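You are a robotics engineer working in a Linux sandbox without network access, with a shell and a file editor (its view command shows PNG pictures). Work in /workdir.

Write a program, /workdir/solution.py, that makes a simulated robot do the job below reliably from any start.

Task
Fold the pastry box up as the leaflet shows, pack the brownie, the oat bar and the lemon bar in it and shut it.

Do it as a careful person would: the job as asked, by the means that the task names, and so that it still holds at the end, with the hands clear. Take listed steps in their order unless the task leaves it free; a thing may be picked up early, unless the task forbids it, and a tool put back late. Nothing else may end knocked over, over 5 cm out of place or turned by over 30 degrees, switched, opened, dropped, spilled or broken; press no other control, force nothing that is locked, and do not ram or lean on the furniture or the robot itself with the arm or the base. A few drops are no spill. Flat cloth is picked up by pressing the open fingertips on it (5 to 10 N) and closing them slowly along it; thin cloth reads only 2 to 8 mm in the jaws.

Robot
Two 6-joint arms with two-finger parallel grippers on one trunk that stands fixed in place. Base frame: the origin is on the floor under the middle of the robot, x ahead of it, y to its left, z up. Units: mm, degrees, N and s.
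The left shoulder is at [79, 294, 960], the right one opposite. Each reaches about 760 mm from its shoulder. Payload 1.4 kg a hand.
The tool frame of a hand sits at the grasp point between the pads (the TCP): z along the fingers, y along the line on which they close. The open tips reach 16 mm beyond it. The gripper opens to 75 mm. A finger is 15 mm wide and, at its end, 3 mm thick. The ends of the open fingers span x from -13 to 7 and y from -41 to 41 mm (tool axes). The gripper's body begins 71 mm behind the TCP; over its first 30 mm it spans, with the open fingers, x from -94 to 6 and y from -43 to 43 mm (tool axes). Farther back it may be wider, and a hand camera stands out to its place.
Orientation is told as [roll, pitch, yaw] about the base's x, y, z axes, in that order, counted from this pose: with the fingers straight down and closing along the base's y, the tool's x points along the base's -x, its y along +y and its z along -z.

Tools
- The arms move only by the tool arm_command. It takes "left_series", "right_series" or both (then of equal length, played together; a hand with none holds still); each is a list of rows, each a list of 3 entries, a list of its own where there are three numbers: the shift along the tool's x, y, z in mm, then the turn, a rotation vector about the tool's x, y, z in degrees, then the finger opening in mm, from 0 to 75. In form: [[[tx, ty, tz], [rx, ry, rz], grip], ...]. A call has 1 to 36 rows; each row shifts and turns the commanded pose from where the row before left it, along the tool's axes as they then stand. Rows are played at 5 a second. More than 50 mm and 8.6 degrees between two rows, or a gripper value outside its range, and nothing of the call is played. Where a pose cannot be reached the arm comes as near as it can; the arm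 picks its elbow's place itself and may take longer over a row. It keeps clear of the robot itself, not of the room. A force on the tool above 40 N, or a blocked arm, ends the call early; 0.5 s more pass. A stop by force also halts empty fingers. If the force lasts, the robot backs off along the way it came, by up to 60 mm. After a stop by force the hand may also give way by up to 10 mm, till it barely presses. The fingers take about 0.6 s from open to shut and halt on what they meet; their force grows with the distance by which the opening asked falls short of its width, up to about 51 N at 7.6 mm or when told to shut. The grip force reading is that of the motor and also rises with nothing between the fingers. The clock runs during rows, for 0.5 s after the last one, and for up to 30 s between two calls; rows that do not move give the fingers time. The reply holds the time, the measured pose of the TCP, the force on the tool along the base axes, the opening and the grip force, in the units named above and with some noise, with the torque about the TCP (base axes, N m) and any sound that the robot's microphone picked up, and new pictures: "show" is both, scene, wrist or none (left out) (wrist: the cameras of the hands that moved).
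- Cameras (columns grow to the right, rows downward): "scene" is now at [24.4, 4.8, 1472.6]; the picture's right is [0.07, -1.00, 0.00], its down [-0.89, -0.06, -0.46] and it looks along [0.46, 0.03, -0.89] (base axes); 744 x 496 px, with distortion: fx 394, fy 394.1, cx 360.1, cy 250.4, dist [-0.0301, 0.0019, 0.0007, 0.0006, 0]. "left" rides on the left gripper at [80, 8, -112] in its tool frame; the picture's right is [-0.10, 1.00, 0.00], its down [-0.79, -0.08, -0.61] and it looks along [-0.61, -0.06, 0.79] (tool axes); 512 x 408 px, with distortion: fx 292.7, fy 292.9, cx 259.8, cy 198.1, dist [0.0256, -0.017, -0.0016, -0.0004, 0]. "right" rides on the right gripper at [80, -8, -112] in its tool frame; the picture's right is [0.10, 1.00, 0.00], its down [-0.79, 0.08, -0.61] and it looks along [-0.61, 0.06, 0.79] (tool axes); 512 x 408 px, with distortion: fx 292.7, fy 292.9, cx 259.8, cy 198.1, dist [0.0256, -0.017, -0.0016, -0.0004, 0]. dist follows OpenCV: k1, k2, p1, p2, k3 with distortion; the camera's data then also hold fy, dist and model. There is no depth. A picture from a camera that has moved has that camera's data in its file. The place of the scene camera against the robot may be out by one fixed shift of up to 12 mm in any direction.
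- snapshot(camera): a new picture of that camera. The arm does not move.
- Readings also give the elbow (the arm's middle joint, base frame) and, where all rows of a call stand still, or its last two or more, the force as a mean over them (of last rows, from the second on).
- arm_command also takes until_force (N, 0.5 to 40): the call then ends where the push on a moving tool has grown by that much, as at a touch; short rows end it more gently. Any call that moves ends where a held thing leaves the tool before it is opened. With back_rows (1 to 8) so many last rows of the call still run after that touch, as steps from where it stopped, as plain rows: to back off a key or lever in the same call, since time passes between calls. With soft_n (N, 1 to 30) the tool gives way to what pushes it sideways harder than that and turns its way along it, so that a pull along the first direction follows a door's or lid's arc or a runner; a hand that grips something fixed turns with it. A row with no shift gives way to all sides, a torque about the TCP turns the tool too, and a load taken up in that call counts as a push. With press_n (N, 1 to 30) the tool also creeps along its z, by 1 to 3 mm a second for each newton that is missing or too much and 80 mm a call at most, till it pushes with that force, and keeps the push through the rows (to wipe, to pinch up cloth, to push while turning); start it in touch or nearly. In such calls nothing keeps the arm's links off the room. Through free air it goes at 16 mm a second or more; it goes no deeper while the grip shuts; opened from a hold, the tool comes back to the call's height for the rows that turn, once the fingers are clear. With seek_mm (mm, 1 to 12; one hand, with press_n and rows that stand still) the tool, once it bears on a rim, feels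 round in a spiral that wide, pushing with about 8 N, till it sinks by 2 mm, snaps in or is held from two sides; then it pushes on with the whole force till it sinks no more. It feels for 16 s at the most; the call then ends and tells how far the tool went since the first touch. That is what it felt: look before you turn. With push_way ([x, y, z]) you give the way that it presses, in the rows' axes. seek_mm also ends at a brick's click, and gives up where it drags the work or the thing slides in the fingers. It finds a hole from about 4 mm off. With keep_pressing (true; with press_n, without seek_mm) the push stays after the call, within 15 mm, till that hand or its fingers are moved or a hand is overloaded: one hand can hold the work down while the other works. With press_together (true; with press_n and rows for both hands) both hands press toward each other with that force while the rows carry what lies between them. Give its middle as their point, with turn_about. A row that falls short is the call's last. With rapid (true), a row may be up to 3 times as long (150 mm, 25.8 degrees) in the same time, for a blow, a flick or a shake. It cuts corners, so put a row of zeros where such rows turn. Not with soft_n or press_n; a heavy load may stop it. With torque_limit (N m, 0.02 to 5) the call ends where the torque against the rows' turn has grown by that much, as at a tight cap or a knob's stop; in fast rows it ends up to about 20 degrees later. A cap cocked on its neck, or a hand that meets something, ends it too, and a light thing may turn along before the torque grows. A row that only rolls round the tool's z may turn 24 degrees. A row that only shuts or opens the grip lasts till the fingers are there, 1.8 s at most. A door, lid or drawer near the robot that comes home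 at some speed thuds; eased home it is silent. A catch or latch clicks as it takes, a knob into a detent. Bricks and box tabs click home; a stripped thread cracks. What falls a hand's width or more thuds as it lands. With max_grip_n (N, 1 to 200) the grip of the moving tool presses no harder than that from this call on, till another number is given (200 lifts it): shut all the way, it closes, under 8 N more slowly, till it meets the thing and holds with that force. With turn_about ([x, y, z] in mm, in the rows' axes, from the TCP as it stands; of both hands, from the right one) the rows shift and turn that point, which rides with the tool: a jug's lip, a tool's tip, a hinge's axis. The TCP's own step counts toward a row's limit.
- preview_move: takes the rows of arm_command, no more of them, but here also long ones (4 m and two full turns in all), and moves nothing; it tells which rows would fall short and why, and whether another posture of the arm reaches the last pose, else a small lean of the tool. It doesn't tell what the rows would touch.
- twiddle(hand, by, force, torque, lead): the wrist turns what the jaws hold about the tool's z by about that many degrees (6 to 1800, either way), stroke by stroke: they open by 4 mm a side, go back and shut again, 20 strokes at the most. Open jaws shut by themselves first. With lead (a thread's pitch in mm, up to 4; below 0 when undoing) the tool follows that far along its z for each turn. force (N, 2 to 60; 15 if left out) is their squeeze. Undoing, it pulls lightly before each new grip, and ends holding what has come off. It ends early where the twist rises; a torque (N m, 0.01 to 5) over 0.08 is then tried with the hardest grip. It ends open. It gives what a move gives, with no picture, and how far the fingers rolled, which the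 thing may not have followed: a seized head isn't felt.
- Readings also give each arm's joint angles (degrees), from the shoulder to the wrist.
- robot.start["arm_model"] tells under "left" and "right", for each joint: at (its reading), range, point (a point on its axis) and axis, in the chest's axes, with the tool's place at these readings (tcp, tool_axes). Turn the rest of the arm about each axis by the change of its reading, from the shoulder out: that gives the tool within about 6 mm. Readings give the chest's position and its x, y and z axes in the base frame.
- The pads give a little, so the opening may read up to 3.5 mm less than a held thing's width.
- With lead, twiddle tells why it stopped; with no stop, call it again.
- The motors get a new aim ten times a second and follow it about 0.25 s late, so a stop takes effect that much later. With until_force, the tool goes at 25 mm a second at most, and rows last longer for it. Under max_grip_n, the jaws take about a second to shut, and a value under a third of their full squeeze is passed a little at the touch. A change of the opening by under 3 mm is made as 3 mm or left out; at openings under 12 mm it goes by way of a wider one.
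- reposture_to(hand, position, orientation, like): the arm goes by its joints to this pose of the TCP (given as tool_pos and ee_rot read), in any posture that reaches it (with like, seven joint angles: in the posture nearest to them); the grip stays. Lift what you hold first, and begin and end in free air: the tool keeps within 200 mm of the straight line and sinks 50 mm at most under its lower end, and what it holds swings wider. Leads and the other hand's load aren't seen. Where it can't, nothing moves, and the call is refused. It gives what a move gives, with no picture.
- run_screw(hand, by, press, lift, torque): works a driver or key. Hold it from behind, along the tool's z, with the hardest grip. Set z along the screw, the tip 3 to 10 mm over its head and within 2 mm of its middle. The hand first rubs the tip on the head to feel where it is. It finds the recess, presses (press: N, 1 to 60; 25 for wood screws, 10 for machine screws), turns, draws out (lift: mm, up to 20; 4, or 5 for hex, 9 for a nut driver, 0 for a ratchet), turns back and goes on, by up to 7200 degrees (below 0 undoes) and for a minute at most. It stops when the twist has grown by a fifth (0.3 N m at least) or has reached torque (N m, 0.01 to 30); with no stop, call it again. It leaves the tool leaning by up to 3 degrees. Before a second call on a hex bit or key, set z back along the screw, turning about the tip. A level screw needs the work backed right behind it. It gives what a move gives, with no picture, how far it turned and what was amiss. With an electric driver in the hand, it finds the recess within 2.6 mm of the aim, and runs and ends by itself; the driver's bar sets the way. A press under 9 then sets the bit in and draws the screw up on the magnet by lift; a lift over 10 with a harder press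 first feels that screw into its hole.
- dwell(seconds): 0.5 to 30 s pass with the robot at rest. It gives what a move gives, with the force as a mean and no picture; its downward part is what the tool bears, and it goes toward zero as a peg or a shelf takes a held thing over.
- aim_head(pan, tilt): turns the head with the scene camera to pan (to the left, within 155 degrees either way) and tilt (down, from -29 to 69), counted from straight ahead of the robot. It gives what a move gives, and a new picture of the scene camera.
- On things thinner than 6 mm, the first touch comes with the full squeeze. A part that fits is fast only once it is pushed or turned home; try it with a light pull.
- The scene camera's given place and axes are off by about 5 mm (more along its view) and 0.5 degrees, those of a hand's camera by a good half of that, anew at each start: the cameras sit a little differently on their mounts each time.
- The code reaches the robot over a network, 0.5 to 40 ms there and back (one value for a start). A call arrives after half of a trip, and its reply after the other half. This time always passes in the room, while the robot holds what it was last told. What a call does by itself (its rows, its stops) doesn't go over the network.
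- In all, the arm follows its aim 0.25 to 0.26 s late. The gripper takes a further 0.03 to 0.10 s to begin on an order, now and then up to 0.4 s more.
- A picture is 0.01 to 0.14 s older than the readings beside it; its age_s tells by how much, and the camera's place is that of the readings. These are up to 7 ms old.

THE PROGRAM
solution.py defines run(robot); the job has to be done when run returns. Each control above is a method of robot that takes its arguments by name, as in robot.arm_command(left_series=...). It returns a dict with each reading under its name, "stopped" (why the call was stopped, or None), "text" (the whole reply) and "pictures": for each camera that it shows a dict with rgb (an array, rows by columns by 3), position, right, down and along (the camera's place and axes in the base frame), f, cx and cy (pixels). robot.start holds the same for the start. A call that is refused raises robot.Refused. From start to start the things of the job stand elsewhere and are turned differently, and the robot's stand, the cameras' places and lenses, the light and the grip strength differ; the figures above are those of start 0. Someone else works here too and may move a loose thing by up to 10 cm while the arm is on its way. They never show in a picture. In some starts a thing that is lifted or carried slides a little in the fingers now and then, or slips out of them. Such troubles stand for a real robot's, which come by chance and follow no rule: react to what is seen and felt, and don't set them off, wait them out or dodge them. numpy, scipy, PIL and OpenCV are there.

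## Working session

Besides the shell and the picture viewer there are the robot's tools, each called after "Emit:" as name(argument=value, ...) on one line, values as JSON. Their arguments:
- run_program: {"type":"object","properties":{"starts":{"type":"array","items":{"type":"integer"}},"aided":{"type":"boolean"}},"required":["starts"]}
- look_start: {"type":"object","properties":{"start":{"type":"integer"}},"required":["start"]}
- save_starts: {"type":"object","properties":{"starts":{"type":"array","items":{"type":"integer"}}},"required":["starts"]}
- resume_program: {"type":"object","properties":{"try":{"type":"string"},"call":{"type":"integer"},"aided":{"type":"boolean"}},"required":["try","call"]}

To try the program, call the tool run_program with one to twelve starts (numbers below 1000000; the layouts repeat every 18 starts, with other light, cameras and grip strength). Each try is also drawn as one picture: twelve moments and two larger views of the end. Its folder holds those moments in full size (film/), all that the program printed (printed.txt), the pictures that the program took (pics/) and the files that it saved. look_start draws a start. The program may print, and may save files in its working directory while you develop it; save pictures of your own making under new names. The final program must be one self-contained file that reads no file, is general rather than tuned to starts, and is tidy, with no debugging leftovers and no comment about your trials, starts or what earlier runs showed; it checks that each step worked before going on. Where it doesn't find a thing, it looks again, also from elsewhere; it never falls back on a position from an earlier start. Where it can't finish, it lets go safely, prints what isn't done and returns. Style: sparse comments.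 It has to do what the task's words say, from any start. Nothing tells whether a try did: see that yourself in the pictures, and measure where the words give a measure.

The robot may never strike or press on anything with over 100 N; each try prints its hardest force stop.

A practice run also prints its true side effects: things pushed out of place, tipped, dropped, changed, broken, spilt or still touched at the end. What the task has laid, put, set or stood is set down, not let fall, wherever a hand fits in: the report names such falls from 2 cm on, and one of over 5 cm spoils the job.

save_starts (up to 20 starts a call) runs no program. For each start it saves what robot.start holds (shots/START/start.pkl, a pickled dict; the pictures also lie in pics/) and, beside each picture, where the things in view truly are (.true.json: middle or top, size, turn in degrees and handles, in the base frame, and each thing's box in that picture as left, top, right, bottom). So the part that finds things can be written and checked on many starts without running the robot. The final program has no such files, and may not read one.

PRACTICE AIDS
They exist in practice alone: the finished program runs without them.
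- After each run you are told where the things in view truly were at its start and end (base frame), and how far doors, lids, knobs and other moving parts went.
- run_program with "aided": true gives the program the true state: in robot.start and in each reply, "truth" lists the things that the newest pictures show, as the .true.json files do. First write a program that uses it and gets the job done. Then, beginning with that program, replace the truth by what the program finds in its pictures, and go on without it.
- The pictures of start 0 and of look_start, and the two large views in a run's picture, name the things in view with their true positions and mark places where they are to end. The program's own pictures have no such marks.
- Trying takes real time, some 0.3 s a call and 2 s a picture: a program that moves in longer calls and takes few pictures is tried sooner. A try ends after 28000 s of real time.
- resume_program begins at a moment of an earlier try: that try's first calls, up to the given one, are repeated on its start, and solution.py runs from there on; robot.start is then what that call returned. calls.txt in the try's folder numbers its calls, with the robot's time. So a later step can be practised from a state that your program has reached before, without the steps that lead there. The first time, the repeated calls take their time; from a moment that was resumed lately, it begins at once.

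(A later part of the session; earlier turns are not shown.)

Emit:
resume_program(try="014_start17", call=40, aided=true)

```text
start 17: the program ran to its end; ended at 144 s after 113 calls; force stops 0; side effects: none; picture: runs/027_start17/film.png
truly, at the start (base frame, mm): pastry box middle [335.0, 117.0, 741.0], turned 45.0 degrees; brownie middle [464.0, -205.0, 752.0], turned 97.0 degrees; pastry box inside top [334.0, 118.0, 743.0], turned 45.0 degrees; oat bar middle [552.0, -158.0, 751.0], turned 122.0 degrees; lemon bar middle [673.0, -78.0, 750.0], turned -169.0 degrees; pastry box left side middle [250.0, 33.0, 741.0], turned to 0.0 degrees (shut 90.0, open 0.0); pastry box front wall middle [422.0, 28.0, 741.0], turned to -0.0 degrees (shut 90.0, open 0.0); pastry box left front ear middle [336.0, -54.0, 741.0], turned to -0.0 degrees (shut 90.0, open 0.0); pastry box wall top middle [444.0, 6.0, 741.0], turned to -0.0 degrees (shut 90.0, open 0.0); pastry box back wall middle [247.0, 205.0, 741.0], turned to -0.0 degrees (shut 90.0, open 0.0); pastry box right side middle [420.0, 200.0, 741.0], turned to 0.0 degrees (shut 90.0, open 0.0); pastry box left back ear middle [164.0, 120.0, 741.0], turned to 0.0 degrees (shut 90.0, open 0.0); pastry box inner wall middle [465.0, -15.0, 741.0], turned to -0.0 degrees (shut 90.0, open 0.0); pastry box right front ear middle [506.0, 113.0, 741.0], turned to -0.0 degrees (shut 90.0, open 0.0); pastry box right back ear middle [333.0, 287.0, 741.0], turned to 0.0 degrees (shut 90.0, open 0.0); pastry box lid middle [164.0, 290.0, 741.0], turned to 0.0 degrees (shut 90.0, open 0.0)
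truly, at the end (base frame, mm): pastry box middle [328.0, 111.0, 741.0], turned 43.0 degrees; brownie middle [464.0, -205.0, 752.0], turned 97.0 degrees; pastry box inside top [327.0, 112.0, 743.0], turned 43.0 degrees; oat bar middle [552.0, -158.0, 751.0], turned 122.0 degrees; lemon bar middle [673.0, -78.0, 750.0], turned -169.0 degrees; pastry box right side middle [415.0, 193.0, 744.0], turned to 5.9 degrees (shut 90.0, open 0.0); pastry box right front ear middle [499.0, 103.0, 744.0], turned to 0.0 degrees (shut 90.0, open 0.0); pastry box right back ear middle [331.0, 282.0, 744.0], turned to 0.0 degrees (shut 90.0, open 0.0); box leaflet middle [479.0, 364.0, 873.0], turned -48.0 degrees; pastry box front wall middle [413.0, 20.0, 742.0], turned to 0.0 degrees (shut 90.0, open 0.0); pastry box back wall middle [244.0, 202.0, 741.0], turned to 0.0 degrees (shut 90.0, open 0.0); pastry box wall top middle [435.0, -2.0, 742.0], turned to -0.0 degrees (shut 90.0, open 0.0); pastry box inner wall middle [455.0, -24.0, 742.0], turned to -0.0 degrees (shut 90.0, open 0.0); pastry box left side middle [242.0, 30.0, 742.0], turned to 0.0 degrees (shut 90.0, open 0.0); pastry box right lid wing middle [239.0, 366.0, 742.0], turned to 0.0 degrees (shut 90.0, open 0.0); pastry box left front ear middle [325.0, -60.0, 742.0], turned to 0.0 degrees (shut 90.0, open 0.0)
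truly, parts that move: pastry box left side turns from 90 (shut) to 0 (open) degrees: 0 at the start, 0 to 0 on the way, 0 at the end; pastry box front wall turns from 90 (shut) to 0 (open) degrees: -0 at the start, -0 to -0 on the way, 0 at the end; pastry box left front ear turns from 90 (shut) to 0 (open) degrees: -0 at the start, -0 to -0 on the way, 0 at the end; pastry box wall top turns from 90 (shut) to 0 (open) degrees: -0 at the start, -0 to -0 on the way, -0 at the end; pastry box back wall turns from 90 (shut) to 0 (open) degrees: -0 at the start, -0 to -0 on the way, 0 at the end; pastry box right side turns from 90 (shut) to 0 (open) degrees: 0 at the start, 0 to 21.5 on the way, 5.9 at the end; pastry box left back ear turns from 90 (shut) to 0 (open) degrees: 0 at the start, 0 to 0 on the way, 0 at the end; pastry box inner wall turns from 90 (shut) to 0 (open) degrees: -0 at the start, -0 to -0 on the way, -0 at the end
   refind [ 1.3 -0.1] 0.1 209
14 11 0
0 0.0 r54.4 z-2.8 in78.0,1.5 g10 t-0.38|3 2.4 r54.0 z-2.3 in77.6,1.8 g9 t-0.71|6 5.1 r53.9 z-2.5 in77.4,1.6 g9 t-0.78|9 8.5 r53.6 z-2.5 in77.4,1.6 g15 t-0.77|11 10.5 r53.6 z-2.4 in77.3,1.7 g14 t-0.85|12 11.4 r53.5 z-2.3 in77.2,1.8 g14 t-0.88|13 12.1 r53.5 z-2.1 in77.1,1.9 g14 t-0.84|14 13.6 r53.5 z-2.1 in77.4,1.8 g13 t-0.94|15 14.2 r53.5 z-2.1 in77.4,1.8 g13 t-0.91|16 15.5 r53.4 z-2.0 in77.5,1.9 g12 t-0.91|17 15.9 r53.7 z-1.5 in77.7,1.9 g12 t-0.89|18 16.6 r53.9 z-1.5 in77.8,2.0 g11 t-0.96|19 1.4 r30.8 z7.8 in82.9,2.4 g0 t-0.40|
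   refind [ 2.8 -0.5] 0.3 235
14 11 25
0 1.3 r55.0 z-4.6 in83.1,0.7 g9 t-0.18|3 3.2 r54.2 z-4.4 in82.7,0.7 g9 t-0.85|6 6.6 r54.3 z-4.6 in82.8,0.5 g14 t-0.91|9 9.5 r54.5 z-4.4 in83.3,0.9 g13 t-0.92|11 11.7 r54.1 z-4.4 in83.2,0.8 g12 t-1.02|12 12.3 r54.0 z-4.2 in83.1,1.0 g12 t-0.98|13 13.6 r53.8 z-4.9 in83.0,0.5 g12 t-1.09|14 14.4 r54.1 z-4.6 in83.3,0.7 g12 t-1.00|15 15.4 r54.0 z-4.6 in83.4,0.7 g11 t-1.08|16 16.4 r54.0 z-4.8 in83.5,0.6 g11 t-1.00|17 17.4 r54.0 z-4.8 in83.4,0.7 g11 t-1.10|18 18.5 r54.0 z-4.5 in83.3,1.0 g10 t-1.07|19 19.4 r54.1 z-4.4 in83.7,1.1 g10 t-1.02|20 20.5 r54.3 z-4.5 in83.8,1.2 g9 t-1.07|22 5.2 r45.9 z9.2 in89.7,1.7 g0 t-0.47|
   refind [ 1.6 -1.5] -0.7 161
14 11 -15
0 5.9 r54.1 z-6.3 in86.6,2.7 g8 t-0.33|3 7.9 r53.4 z-6.1 in87.4,2.7 g8 t-0.43|6 11.4 r53.4 z-6.3 in92.2,3.0 g12 t-0.33|9 13.8 r53.2 z-5.9 in92.5,3.2 g9 t-0.46|11 15.2 r53.1 z-5.9 in92.3,3.2 g9 t-0.45|12 16.0 r53.2 z-5.8 in92.4,3.2 g9 t-0.49|13 16.9 r53.2 z-5.8 in92.4,3.2 g8 t-0.49|14 17.5 r53.1 z-5.7 in93.2,3.4 g12 t-0.49|15 18.5 r52.4 z-5.3 in92.4,3.7 g12 t-0.48|16 19.1 r52.6 z-5.2 in92.5,3.8 g12 t-0.44|17 20.1 r52.8 z-5.1 in94.0,4.1 g11 t-0.37|18 20.3 r52.7 z-4.8 in93.8,4.1 g10 t-0.44|19 21.2 r52.7 z-4.5 in93.7,4.2 g10 t-0.49|20 21.5 r52.9 z-3.9 in93.8,4.3 g11 t-0.47|22 6.0 r46.2 z9.7 in97.4,4.3 g0 t-0.14|
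```

```bash
cd /workdir && ls && cat src/a_geom.py
```

```text
__pycache__
ana1.py
ana2.py
ana3.py
ba.pkl
ba.py
blank.py
build.py
cam.py
ck
core.py
dev.py
fitarm.py
handview.py
kin.py
kin2.py
lib0.py
mont.py
pics
runs
shots
solution.py
src
start0
t.py
v
"""Folds the pastry box, packs the three cakes and shuts the lid."""
import math

import cv2
import numpy as np
from scipy.optimize import least_squares
from scipy.spatial.transform import Rotation

X, Y, Z = np.eye(3)
TABLE = 740.0
CARD = 3.0
SIDE = {'left': 1, 'right': -1}
OTHER = {'left': 'right', 'right': 'left'}


class Failed(Exception):
    pass


def vec(*v):
    return np.array(v, float)


def unit(v):
    return np.asarray(v, float) / np.linalg.norm(v)


def rot(axis, deg):
    x, y, z = unit(axis)
    k = np.array([[0, -z, y], [z, 0, -x], [-y, x, 0]])
    t = math.radians(deg)
    return np.eye(3) + math.sin(t) * k + (1 - math.cos(t)) * k @ k


def from_rotvec(deg):
    size = np.linalg.norm(deg)
    return rot(deg, size) if size > 1e-12 else np.eye(3)


def rotvec(R):
    return Rotation.from_matrix(R).as_rotvec(degrees=True)


def sind(a):
    return math.sin(math.radians(a))


def cosd(a):
    return math.cos(math.radians(a))


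def wrap(a, period=360):
    return (a + period / 2) % period - period / 2


def frame(p=(0, 0, 0), R=np.eye(3)):
    T = np.eye(4)
    T[:3, :3], T[:3, 3] = R, p
    return T


def inv(T):
    return frame(-T[:3, :3].T @ T[:3, 3], T[:3, :3].T)


def apply(T, P):
    return np.asarray(P, float) @ T[:3, :3].T + T[:3, 3]


def blend(A, B, t):
    turn = from_rotvec(t * rotvec(A[:3, :3].T @ B[:3, :3]))
    return frame(A[:3, 3] + t * (B[:3, 3] - A[:3, 3]), A[:3, :3] @ turn)


def shifted(T, d):
    return frame(T[:3, 3] + d, T[:3, :3])


# ---------------------------------------------------------------- the arms

DOWN = np.diag([-1.0, 1, -1])
JOINT_LO = vec(-148, -88, 20, -88, 2, -118)
JOINT_HI = vec(173, 118, 175, 88, 178, 118)
UPPER, FORE, FORE_BEND = 264.0, math.hypot(245, 60), math.degrees(math.atan2(60, 245))
TIP = vec(1.5, 0, 16)


def attitude(yaw, pitch=0, roll=0):
    """Fingers down and the camera behind, heading yaw; pitch swings the tips ahead, roll to the left."""
    return rot(Z, yaw) @ rot(Y, -pitch) @ rot(X, roll) @ DOWN


def tip_at(p, R, point=TIP):
    return frame(np.asarray(p, float) - R @ point, R)


def skeleton(side, q):
    """The tool's pose and the places of shoulder, elbow and both wrist joints."""
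    s = SIDE[side]
    out = vec(cosd(q[0]), -s * sind(q[0]), 0)
    across = vec(-out[1], out[0], 0)
    shoulder = vec(60, 300 * s, 960) + 20 * out
    elbow = shoulder + UPPER * (out * sind(q[1]) + Z * cosd(q[1]))
    a = q[1] + q[2] - FORE_BEND
    wrist = elbow + FORE * (out * sind(a) + Z * cosd(a))
    a = q[1] + q[2] + q[3]
    link = out * sind(a) + Z * cosd(a)
    x0 = out * cosd(a) - Z * sind(a)
    z = link * sind(q[4]) - s * across * cosd(q[4])
    y0 = link * s * cosd(q[4]) + across * sind(q[4])
    x = x0 * cosd(q[5]) - s * y0 * sind(q[5])
    y = s * x0 * sind(q[5]) + y0 * cosd(q[5])
    knuckle = wrist + 74 * link
    return frame(knuckle + 44 * x + 166.3 * z, np.array([x, y, z]).T), (shoulder, elbow, wrist, knuckle)


def joints_for(side, T):
    s = SIDE[side]
    x, z = T[:3, 0], T[:3, 2]
    w = T[:3, 3] - 44 * x - 166.3 * z - vec(60, 300 * s, 960)
    az = math.atan2(w[1], w[0])
    out = vec(math.cos(az), math.sin(az), 0)
    across = vec(-out[1], out[0], 0)
    pitch = wrap(math.degrees(math.atan2(-z[2], z @ out)) - 90) + 90
    swing = math.degrees(math.asin(max(-1, min(1, z @ across))))
    r, h = math.hypot(w[0], w[1]) - 20 - 74 * cosd(pitch), w[2] + 74 * sind(pitch)
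    c = (r * r + h * h - UPPER ** 2 - FORE ** 2) / (2 * UPPER * FORE)
    if abs(c) > 1:
        return None
    bend = math.acos(c)
    q1 = math.degrees(math.atan2(r, h) - math.atan2(FORE * math.sin(bend), UPPER + FORE * c))
    q2 = math.degrees(bend) + FORE_BEND
    x0 = -out * sind(pitch) - Z * cosd(pitch)
    y0 = across * cosd(swing) - (out * cosd(pitch) - Z * sind(pitch)) * sind(swing)
    roll = math.degrees(math.atan2(x @ y0, x @ x0))
    return vec(-s * math.degrees(az), q1, q2, pitch + 90 - q1 - q2, 90 + s * swing, -s * roll)


def slack(side, T):
    """Degrees that the tightest joint has left at this pose."""
    q = joints_for(side, T)
    return -99.0 if q is None else float(min((q - JOINT_LO).min(), (JOINT_HI - q).min()))


def gravity_levers(side, q):
    """The weight's torque on each joint, in N m."""
    T, (shoulder, elbow, wrist, knuckle) = skeleton(side, q)
    s = SIDE[side]
    across = vec(s * sind(q[0]), cosd(q[0]), 0)
    link = (knuckle - wrist) / 74
    masses = [(12, (shoulder + elbow) / 2), (10, (elbow + wrist) / 2), (5, knuckle), (9, apply(T, (-40, 0, -105)))]
    pivots = [(shoulder, across), (elbow, across), (wrist, across), (knuckle, s * np.cross(link, across))]
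    torque = np.zeros(6)
    for i, (p, axis) in enumerate(pivots):
        moment = sum(m * (c - p) for m, c in masses[i:])
        torque[i + 1] = (moment[0] * axis[1] - moment[1] * axis[0]) / 1000
    return torque


# Spheres (x, y, z, radius) in the tool frame; a finger's y counts from its pad.
FINGER = np.array([(1.5, 2, 11, 6), (-4, 3, 0, 11), (-3, 5, -18, 11), (-22, 5, -16, 11), (-5, 9, -38, 14),
                   (-32, 9, -38, 14), (-48, 9, -46, 14), (-7, 12, -60, 16), (-40, 12, -62, 16), (-76, 12, -65, 16)], float)
PALM = np.array([(x, y, -84, 22) for x in (-11, -42, -73) for y in (-23, 23)]
                + [(-43, 0, z, 31) for z in (-110, -140, -170)] + [(-80, 0, -108, 18)]
                + [(10, 0, -125, 9), (35, 0, -125, 9), (60, 0, -125, 9), (88, 0, -122, 18)], float)


def hand_spheres(T, opening):
    fingers = FINGER + (0, opening / 2, 0, 0)
    local = np.vstack([fingers, fingers * (1, -1, 1, 1), PALM])
    return np.c_[apply(T, local[:, :3]), local[:, 3]]


def arm_spheres(side, T, opening):
    """Spheres that cover the hand and its arm, or None where the arm does not reach."""
    q = joints_for(side, T)
    if q is None:
        return None
    _, (shoulder, elbow, wrist, knuckle) = skeleton(side, q)
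    across = vec(SIDE[side] * sind(q[0]), cosd(q[0]), 0)
    links = [(*(knuckle - 46 * np.cross(across, knuckle - wrist) / 74), 42), (*(wrist + knuckle) / 2, 38), (*wrist, 45)]
    links += [(*(wrist + t * (elbow - wrist)), 44) for t in (0.2, 0.4, 0.6)]
    links += [(*(wrist + t * (elbow - wrist)), 60) for t in (0.8, 1)]
    links += [(*(shoulder + t * (elbow - shoulder)), 45) for t in (0.5, 0.75)]
    return np.vstack([hand_spheres(T, opening), links])


def gap(a, b):
    return float((np.linalg.norm(a[:, None, :3] - b[:, :3], axis=2) - a[:, None, 3] - b[:, 3]).min())


# ---------------------------------------------------------------- cameras

class View:
    """A picture with its lens; T is the camera's pose."""

    def __init__(self, picture, T=None):
        self.rgb = np.asarray(picture['rgb'])
        axes = np.array([picture['right'], picture['down'], picture['along']], float).T
        self.told = frame(picture['position'], Rotation.from_matrix(axes).as_matrix())
        self.T = self.told if T is None else T
        self.K = np.array([[picture['f'], 0, picture['cx']],
                           [0, picture.get('fy', picture['f']), picture['cy']], [0, 0, 1]], float)
        self.D = np.array(picture.get('dist', np.zeros(5)), float)

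    def pixels(self, P, T=None):
        T = self.T if T is None else T
        Q = (np.asarray(P, float) - T[:3, 3]) @ T[:3, :3]
        depth = np.maximum(Q[..., 2], 1e-3)
        x, y = np.clip(Q[..., 0] / depth, -1.6, 1.6), np.clip(Q[..., 1] / depth, -1.6, 1.6)
        r = x * x + y * y
        k1, k2, p1, p2, k3 = self.D
        f = 1 + r * (k1 + r * (k2 + r * k3))
        u = x * f + 2 * p1 * x * y + p2 * (r + 2 * x * x)
        v = y * f + p1 * (r + 2 * y * y) + 2 * p2 * x * y
        return np.stack([self.K[0, 0] * u + self.K[0, 2], self.K[1, 1] * v + self.K[1, 2]], -1)

    def inside(self, uv, border=5):
        h, w = self.rgb.shape[:2]
        return (uv[..., 0] > border) & (uv[..., 0] < w - 1 - border) & \
               (uv[..., 1] > border) & (uv[..., 1] < h - 1 - border)

    def rays(self, uv):
        n = cv2.undistortPoints(np.asarray(uv, float).reshape(-1, 1, 2), self.K, self.D).reshape(-1, 2)
        return np.c_[n, np.ones(len(n))] @ self.T[:3, :3].T

    def at_height(self, uv, z):
        r = self.rays(uv)
        return self.T[:3, 3] + r * ((z - self.T[2, 3]) / r[:, 2])[:, None]


def sample(image, uv, border=cv2.BORDER_REPLICATE):
    uv = np.asarray(uv, np.float32)
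    if uv.ndim == 2:
        return sample(image, uv[:, None], border)[:, 0]
    return cv2.remap(image, uv[..., 0], uv[..., 1], cv2.INTER_LINEAR, borderMode=border)
```

```bash
cd /workdir && cat src/b_blank.py src/c_rig.py
```

```text
# ---------------------------------------------------------------- the flat blank
# Box frame: origin on the table under the base's middle, +y toward the lid.

# Marks on one half of the blank: x0, y0, x1, y1, kind (0 cut edge, 1 slit or slot, 2 crease).
MARKS = [
    (0, -212, 32, -212, 0), (38, -215, 66, -215, 0), (72, -212, 85.7, -212, 0), (85.7, -212, 88.5, -160, 0),
    (95, -153.4, 135, -153.4, 0), (135.6, -151.3, 144.7, -133, 0), (144.6, -131, 144.6, -95, 0),
    (146.6, -93, 146.6, 93, 0), (144.6, 95, 144.6, 131, 0), (145.2, 131, 135.3, 151.2, 0),
    (135, 151.7, 100, 151.7, 0), (98.6, 160.3, 110.8, 170, 0), (110.9, 170.4, 122.9, 187.3, 0),
    (123.2, 187.5, 134.2, 209, 0), (134.2, 210, 134.2, 309, 0), (131.5, 311, 88.5, 327.7, 0),
    (82.6, 335.5, 71.5, 380.1, 0), (71, 381.6, 0, 381.6, 0), (93.6, -97, 93.6, -149, 1), (93.2, 97, 93.2, 147, 1),
    (36, -90, 70, -90, 1), (0, -96.8, 88, -96.8, 2), (0, 96.7, 88, 96.7, 2), (91.3, -85, 91.3, 85, 2),
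    (0, 151.9, 84, 151.9, 2), (0, 334, 80, 334, 2), (86.8, 165, 86.8, 325, 2), (98, 93.4, 143, 93.4, 2),
    (98, -93.5, 143, -93.5, 2)]
HALF_OUTLINE = [(86, -212), (88.5, -153), (135, -153), (146, -131), (146, 131), (135, 152), (87, 152), (111, 170),
                (134, 209), (134, 310), (84, 330), (71, 381.6)]
OUTLINE = np.array(HALF_OUTLINE + [(-x, y) for x, y in HALF_OUTLINE[::-1]], float)


def mark_points():
    rows = []
    for x0, y0, x1, y1, kind in MARKS:
        a, b = vec(x0, y0), vec(x1, y1)
        e = unit(b - a)
        for t in np.arange(2.5, np.linalg.norm(b - a) - 2.4, 4):
            x, y = a + e * t
            rows += [(s * x, y, CARD, s * e[1], -e[0], 0, kind) for s in (1, -1)]
    rows = np.array(rows)
    return rows[:, :3], rows[:, 3:6], rows[:, 6].astype(int)


MARK_AT, MARK_OUT, MARK_KIND = mark_points()


def warmth(rgb, blur=0.8):
    f = cv2.GaussianBlur(rgb.astype(np.float32), (0, 0), blur)
    return np.ascontiguousarray(f[..., 0] - f[..., 2]), np.ascontiguousarray(f[..., 0])


def find_blank(view):
    """Coarse pose of the flat blank: its outline laid over the card's colour, seen from above."""
    cell = 5.0
    gx, gy = np.meshgrid(np.arange(-300, 1100, cell), np.arange(-900, 1000, cell))
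    top = sample(view.rgb.astype(np.float32), view.pixels(np.stack([gx, gy, np.full_like(gx, TABLE)], -1)),
                 cv2.BORDER_CONSTANT)
    top = cv2.GaussianBlur(top, (0, 0), 0.8) + 1
    tint, light = np.log(top[..., 0] / top[..., 2]), top[..., 0]
    near = (gx > 150) & (gx < 650) & (abs(gy) < 450) & (light > 50)
    grey, brown = np.percentile(tint[near], [25, 90])
    card = np.clip((tint - grey) / (brown - grey), 0, 1)
    card[light < 0.5 * np.median(light[near & (card > 0.8)])] = 0.3
    card = card.astype(np.float32) - 0.3
    best = None
    for yaw in range(0, 360, 3):
        shape = np.zeros((181, 181), np.uint8)
        corners = OUTLINE @ rot(Z, yaw)[:2, :2].T / cell + 90
        cv2.fillPoly(shape, [np.round(corners).astype(np.int32)], 1)
        ring = cv2.dilate(shape, np.ones((11, 11), np.uint8)) - shape
        pattern = shape / shape.sum() - 1.0 * ring / ring.sum()
        score = cv2.matchTemplate(card, pattern.astype(np.float32), cv2.TM_CCORR)
        _, peak, _, (i, j) = cv2.minMaxLoc(score)
        if best is None or peak > best[0]:
            best = peak, frame((gx[j + 90, i + 90], gy[j + 90, i + 90], TABLE), rot(Z, yaw))
    return best


def match_marks(view, T, reach, use=None):
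    """Where the blank's marks show within reach pixels of where a camera at T (box frame) expects them."""
    if not hasattr(view, 'warm'):
        view.warm, view.red = warmth(view.rgb)
        view.soft = cv2.GaussianBlur(view.red, (0, 0), 1.0)
    pick = np.ones(len(MARK_AT), bool) if use is None else use
    P, out, kind = MARK_AT[pick].copy(), MARK_OUT[pick], MARK_KIND[pick]
    P[(((T[:3, 3] - P) * out).sum(1) > 0) & (kind == 0), 2] = 0
    uv = view.pixels(P, T)
    ok = view.inside(uv, 6)
    P, out, kind, uv = P[ok], out[ok], kind[ok], uv[ok]
    if len(P) < 10:
        return P[:0], uv[:0], uv[:0], kind[:0]
    along = view.pixels(P + np.cross(Z, out), T) - uv
    n = np.c_[along[:, 1], -along[:, 0]] / np.linalg.norm(along, axis=1)[:, None]
    scale = ((view.pixels(P + out, T) - uv) * n).sum(1)
    n *= np.sign(scale)[:, None]
    t = np.arange(-reach, reach + 0.01, 0.5)

    def at(image, d):
        return sample(image, uv[:, None] + (t + np.reshape(d, (-1, 1)))[..., None] * n[:, None])

    level = np.percentile(sample(view.warm, view.pixels(P - 8 * out, T)), 70) + 1e-3
    edge = (at(view.warm, -1) - at(view.warm, 1)) / level * (at(view.red, 3) > 0.42 * at(view.red, -3))
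    w = np.maximum(2.5, 4 * abs(scale))
    middle = (at(view.soft, 0) + at(view.soft, w / 4) + at(view.soft, -w / 4)) / 3
    beside = np.minimum(at(view.soft, -w), at(view.soft, w))
    line = (0.5 * (at(view.soft, -w) + at(view.soft, w)) - middle) / (beside + 1)
    line *= np.minimum(at(view.warm, -w), at(view.warm, w)) > 0.5 * level
    gain = np.where(kind[:, None] == 0, edge, line)
    k, i = gain.argmax(1), np.arange(len(P))
    ok = (gain[i, k] > np.choose(kind, [0.2, 0.06, 0.025])) & (k > 0) & (k < len(t) - 1)
    k = np.clip(k, 1, len(t) - 2)
    a, b, c = gain[i, k - 1], gain[i, k], gain[i, k + 1]
    found = uv + n * (t[k] + 0.25 * (a - c) / np.minimum(a - 2 * b + c, -1e-6))[:, None]
    return P[ok], found[ok], n[ok], kind[ok]


def mark_errors(view, T, match):
    P, found, n, kind = match
    return ((view.pixels(P, T) - found) * n).sum(1) * np.where(kind == 2, 0.5, 1)


def solve(errors, spread, soft, start=None, rounds=4):
    """Robust Gauss-Newton fit; spread is how far each unknown is expected to lie from zero."""
    spread = np.asarray(spread, float)
    x = np.zeros(len(spread)) if start is None else np.array(start, float)
    for _ in range(rounds):
        e = errors(x)
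        J = np.array([(errors(x + d) - e) / 1e-3 for d in np.eye(len(x)) * 1e-3]).T
        w = 1 / (1 + (e / soft) ** 2) ** 2 / (4 * soft) ** 2
        x = x - np.linalg.solve(J.T @ (J * w[:, None]) + np.diag(spread ** -2), J.T @ (w * e) + x / spread ** 2)
    return x


def nudge(x):
    return frame(x[:3], from_rotvec(x[3:6]))


def locate_camera(view, T, reaches=(28, 28, 14, 7, 3), use=None):
    """The camera's pose in the box frame, fitted to the marks from the guess T."""
    x, match = np.zeros(6), None
    for reach in reaches:
        match = match_marks(view, T @ nudge(x), reach, use)
        if len(match[0]) < 15:
            return T, match, 0
        x = solve(lambda y: mark_errors(view, T @ nudge(y), match), [12] * 3 + [4] * 3, reach / 4, x)
    T = T @ nudge(x)
    return T, match, int((abs(mark_errors(view, T, match)) < 0.7).sum())


def locate_blank(view, box, reaches=(12, 8, 4, 3), use=None):
    """The box's pose on the table, fitted to the marks from the guess box."""
    def placed(x):
        return box @ frame((x[0], x[1], 0), rot(Z, x[2]))

    x, match = np.zeros(3), None
    for reach in reaches:
        match = match_marks(view, inv(placed(x)) @ view.T, reach, use)
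        if len(match[0]) < 15:
            return box, 0
        x = solve(lambda y: mark_errors(view, inv(placed(y)) @ view.T, match), [30, 30, 10], reach / 4, x)
    return placed(x), int((abs(mark_errors(view, inv(placed(x)) @ view.T, match)) < 0.8).sum())


def finger_tip(view, guess):
    """The pixel of a dark fingertip that points up in the picture, in front of the card."""
    u, v = np.round(guess).astype(int)
    patch = cv2.GaussianBlur(view.rgb[v - 22:v + 30, u - 26:u + 27, 0].astype(np.float32), (0, 0), 0.6)
    bright, dark = np.median(patch[:20]), np.percentile(patch[-10:], 8)
    if dark > 0.65 * bright:
        return None
    cover = np.clip((bright - patch) / (bright - dark), 0, 1)
    solid = cv2.morphologyEx((cover > 0.5).astype(np.uint8), cv2.MORPH_OPEN, np.ones((3, 3), np.uint8))
    _, labels = cv2.connectedComponents(solid)
    low = labels[-1][labels[-1] > 0]
    if not len(low):
        return None
    finger = labels == np.bincount(low).argmax()
    top = np.flatnonzero(finger.any(1))[0]
    cover *= cv2.dilate(finger.astype(np.uint8), np.ones((5, 5), np.uint8))
    width = cover.sum(1)
    if not 4 < top < 38 or width[top + 3] > 12:
        return None
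    row = np.interp(2.5, np.maximum.accumulate(width[top - 3:top + 4]), np.arange(top - 3, top + 4))
    rows = slice(top, top + 3)
    column = (cover[rows] * np.arange(53)).sum() / cover[rows].sum()
    return vec(u - 26 + column, v - 22 + row)
# ---------------------------------------------------------------- moving the robot

def read_pose(reading, side):
    turn = Rotation.from_euler('xyz', reading[side + '_ee_rot'], degrees=True).as_matrix()
    return frame(reading[side + '_tool_pos'], turn @ DOWN)


def read_joints(reading, side):
    q = joints_for(side, read_pose(reading, side))
    return np.delete(np.array(reading[side + '_joint angles'], float), 2) if q is None else q


class Hand:
    """Keeps the commanded pose and translates between true and read poses."""
    # Unknowns: joint offsets, joint give under weight, the arm's base, the camera's mount.
    USUAL = np.array([0] * 6 + [0.03, 0.12, 0.32, 0.05] + [0, 0, 0, 0.15, -0.5] + [0] * 6, float)
    SPREAD = np.array([1, 1, 1, 2.5, 2.5, 2.5] + [0.05, 0.12, 0.12, 0.15] + [14, 12, 5, 0.4, 0.5]
                      + [3, 3, 5, 0.3, 0.3, 0.3])

    def __init__(self, side, reading):
        self.side = side
        self.lens = inv(read_pose(reading, side)) @ View(reading['pictures'][side]).told
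        self.command = read_pose(reading, side)
        self.grip = float(np.clip(reading[side + '_opening'], 0, 75))
        self.adopt(np.zeros(len(self.SPREAD)))

    def adopt(self, x):
        self.errors = x
        x = x + self.USUAL
        root = frame((60, 300 * SIDE[self.side], 960))
        self.offset, self.flex = x[:6], np.r_[0, x[6:10], 0]
        self.base = root @ nudge(np.r_[x[10:15], 0]) @ inv(root)
        self.mount = self.lens @ nudge(x[15:])

    def bend(self, q):
        return self.offset + self.flex * gravity_levers(self.side, q)

    def true(self, q):
        return self.base @ skeleton(self.side, q + self.bend(q))[0]

    def as_read(self, T):
        q = joints_for(self.side, inv(self.base) @ T)
        if q is None:
            raise Failed(f'the {self.side} hand cannot reach {np.round(T[:3, 3])}')
        return skeleton(self.side, q - self.bend(q - self.bend(q)))[0]

    def camera(self, q):
        return self.true(q) @ self.mount


class Rig:
    def __init__(self, robot):
        self.robot = robot
        self.reading = robot.start
        self.hands = {side: Hand(side, robot.start) for side in SIDE}
        self.aim = {side: self.pose(side) for side in SIDE}
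        self.head_error = np.zeros(6)

    def pose(self, side):
        return self.hands[side].true(read_joints(self.reading, side))

    def tip(self, side):
        return apply(self.pose(side), TIP)

    def play(self, paths, grips=None, **options):
        """Plays lists of true poses, one a row; a grip is a number or one number a row."""
        count = max(len(p) for p in paths.values())
        rows = {}
        for side, path in paths.items():
            hand = self.hands[side]
            grip = (grips or {}).get(side, hand.grip)
            grip = list(grip) if np.ndim(grip) else [grip]
            rows[side] = [(T, hand.as_read(T), float(np.clip(grip[min(i, len(grip) - 1)], 0, 75)))
                          for i, T in enumerate(path + path[-1:] * (count - len(path)))]
        pending = []
        last = {side: self.hands[side].command for side in paths}
        for i in range(count):
            parts = max(steps_between(last[s], rows[s][i][1], 49, 8.5) for s in paths)
            pending += [{s: (rows[s][i][0], blend(last[s], rows[s][i][1], (k + 1) / parts), rows[s][i][2])
                         for s in paths} for k in range(parts)]
            last = {s: rows[s][i][1] for s in paths}
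        while pending:
            batch, pending = pending[:36], pending[36:]
            series = {side + '_series': [] for side in paths}
            for row in batch:
                for side, (T, command, grip) in row.items():
                    hand = self.hands[side]
                    step = inv(hand.command) @ command
                    series[side + '_series'].append([step[:3, 3].tolist(), rotvec(step[:3, :3]).tolist(), grip])
                    hand.command, hand.grip, self.aim[side] = command, grip, T
            self.reading = self.robot.arm_command(**series, **options)
            if self.reading['stopped']:
                for side in paths:
                    self.hands[side].command = read_pose(self.reading, side)
                    self.aim[side] = self.pose(side)
                return False
        return True

    def line(self, side, *poses, step=40, turn=8):
        path, start = [], self.aim[side]
        for T in poses:
            n = steps_between(start, T, step, turn)
            path += [blend(start, T, (k + 1) / n) for k in range(n)]
            start = T
        return path

    def move(self, side, *poses, grip=None, step=40, turn=8, **options):
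        grips = None if grip is None else {side: grip}
        return self.play({side: self.line(side, *poses, step=step, turn=turn)}, grips, **options)

    def swing(self, side, T, floor):
        """A path by the joints, with the fingertips kept above floor."""
        a, b = joints_for(side, self.aim[side]), joints_for(side, T)
        if a is None or b is None:
            return self.line(side, T)
        n = max(steps_between(self.aim[side], T, 40, 7), int(abs(b - a).max() / 7) + 1)
        path = [skeleton(side, a + (b - a) * (k + 1) / n)[0] for k in range(n)]
        return [shifted(P, Z * max(0, floor - apply(P, TIP)[2])) for P in path[:-1]] + [T]

    def set_grip(self, side, opening, **options):
        return self.play({side: [self.aim[side]] * 2}, {side: opening}, **options)

    def look(self, camera):
        view = View(self.robot.snapshot(camera=camera)['pictures'][camera])
        if camera == 'scene':
            view.T = view.told @ nudge(self.head_error)
        else:
            view.q = read_joints(self.reading, camera)
            view.T = self.hands[camera].camera(view.q)
        return view


def steps_between(A, B, step, turn):
    angle = np.linalg.norm(rotvec(A[:3, :3].T @ B[:3, :3]))
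    return max(1, math.ceil(max(np.linalg.norm(B[:3, 3] - A[:3, 3]) / step, angle / turn) - 1e-9))


def park_pose(side):
    return tip_at((250, 380 * SIDE[side], 930), attitude(15 * SIDE[side]))


# ---------------------------------------------------------------- calibration on the blank

def pose_spread(view, T, match):
    """Whitening matrix for the error of a camera pose that was fitted to these marks."""
    e = mark_errors(view, T, match)
    J = np.array([(mark_errors(view, T @ nudge(d), match) - e) / 1e-3 for d in np.eye(6) * 1e-3]).T
    J = J[abs(e) < 0.7]
    cover = np.linalg.inv(J.T @ J / 0.8 ** 2 + 1e-4 * np.eye(6))
    if hasattr(view, 'q'):
        cover += np.diag([0.45 ** 2] * 3 + [0.12 ** 2] * 3)
    return np.linalg.inv(np.linalg.cholesky(cover))


def calibrate(hand, shots, tips):
    """Fits the arm's errors to camera poses (joints, pose, whitening) and fingertips (view, point, pixel)."""
    def errors(x):
        hand.adopt(x)
        out = []
        for q, T, whiten in shots:
            d = inv(T) @ hand.camera(q)
            out += list(whiten @ np.r_[d[:3, 3], rotvec(d[:3, :3])])
        for view, point, pixel in tips:
            out += list((view.pixels(point, hand.mount) - pixel) / 0.8)
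        return np.r_[out, x / hand.SPREAD]

    fit = least_squares(errors, hand.errors, loss='soft_l1', f_scale=3, x_scale=hand.SPREAD, max_nfev=8)
    hand.adopt(fit.x)
    return fit.fun


def calibrate_head(rig, view):
    """Fits the scene camera's error and the blank's place to one picture of the blank."""
    box, count = locate_blank(view, find_blank(view)[1])
    T, match, count = locate_camera(view, inv(box) @ view.T, (4, 3))
    if count < 120:
        return None
    whiten = pose_spread(view, T, match)

    def errors(x):
        d = inv(box @ frame((x[0], x[1], 0), rot(Z, x[2])) @ T) @ view.told @ nudge(x[3:])
        return np.r_[whiten @ np.r_[d[:3, 3], rotvec(d[:3, :3])], x[3:] / (7, 7, 9, 0.5, 0.5, 0.5)]

    x = least_squares(errors, np.zeros(9)).x
    rig.head_error = x[3:]
    return box @ frame((x[0], x[1], 0), rot(Z, x[2]))


def calibration_poses(side, box, count):
    """Reachable poses from which the hand's camera sees much of the blank, as different as may be."""
    found = []
    for x in (-90, -30, 30, 90):
        for y in range(-200, 330, 50):
            p = apply(box, (x, y, 75))
            heading = math.degrees(math.atan2(p[1] - 300 * SIDE[side], p[0] - 60))
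            for turn, pitch, roll in ((0, 0, 0), (55, 0, 0), (-55, 0, 0), (0, 35, 0), (30, 10, 28), (-30, 10, -28)):
                T = tip_at(p, attitude(heading + turn, pitch, roll))
                camera = apply(T, (80, 0, -112))
                ray = T[:3, :3] @ vec(-0.35, 0, 0.94)
                centre = apply(inv(box), camera + ray * (TABLE - camera[2]) / ray[2])
                if slack(side, T) > 10 and abs(centre[0]) < 70 and -150 < centre[1] < 230 and clear_of_trunk(T):
                    found.append((T, joints_for(side, T)))
    if not found:
        return []
    q = np.array([f[1] for f in found]) * (2, 2, 1, 1, 1, 0.5)
    chosen = [int(np.linalg.norm(q - q.mean(0), axis=1).argmin())]
    while len(chosen) < min(count, len(found)):
        chosen.append(int(np.min([np.linalg.norm(q - q[i], axis=1) for i in chosen], 0).argmax()))
    return [found[i][0] for i in sorted(chosen, key=lambda i: q[i][5])]


def clear_of_trunk(T):
    corners = apply(T, [(95, 0, -112), (0, 45, -70), (0, -45, -70), (-94, 45, -70), (-94, -45, -70), (0, 0, 0)])
    return corners[:, 0].min() > 175


def survey(rig):
    """Finds the blank and calibrates both arms and all cameras on it."""
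    rig.play({side: rig.swing(side, park_pose(side), 900) for side in SIDE}, dict.fromkeys(SIDE, 0))
    box = calibrate_head(rig, rig.look('scene'))
    for side, hand in rig.hands.items():
        shots, tips = [], []
        for i, pose in enumerate(calibration_poses(side, box, 9)):
            rig.play({side: rig.swing(side, pose, TABLE + 70) + [pose]}, {side: 75 * (i % 2)})
            view = rig.look(side)
            T, match, count = locate_camera(view, inv(box) @ view.T)
            if count < 60:
                continue
            shots.append((view.q, box @ T, pose_spread(view, T, match)))
            view.T = T
            tips += see_tips(hand, view, rig.reading[side + '_opening'])
            hand.fit = calibrate(hand, shots, tips)
        hand.shots, hand.tips = shots, tips
        rig.play({side: rig.swing(side, park_pose(side), TABLE + 70)}, {side: 0})
    return box


def see_tips(hand, view, opening):
    """Fingertips that stand out against the card, in a view placed in the box frame."""
    points = [vec(6, 0, 16)] if opening < 4 else [vec(6, s * (opening / 2 + 0.9), 16) for s in (1, -1)]
    seen = []
    for point in points:
        guess = view.pixels(point, hand.lens)
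        x, y, _ = view.at_height(guess, CARD)[0]
        pixel = finger_tip(view, guess)
        if pixel is not None and cv2.pointPolygonTest(OUTLINE.astype(np.float32), (x, y), True) > 18:
            seen.append((view, point, pixel))
    return seen
```

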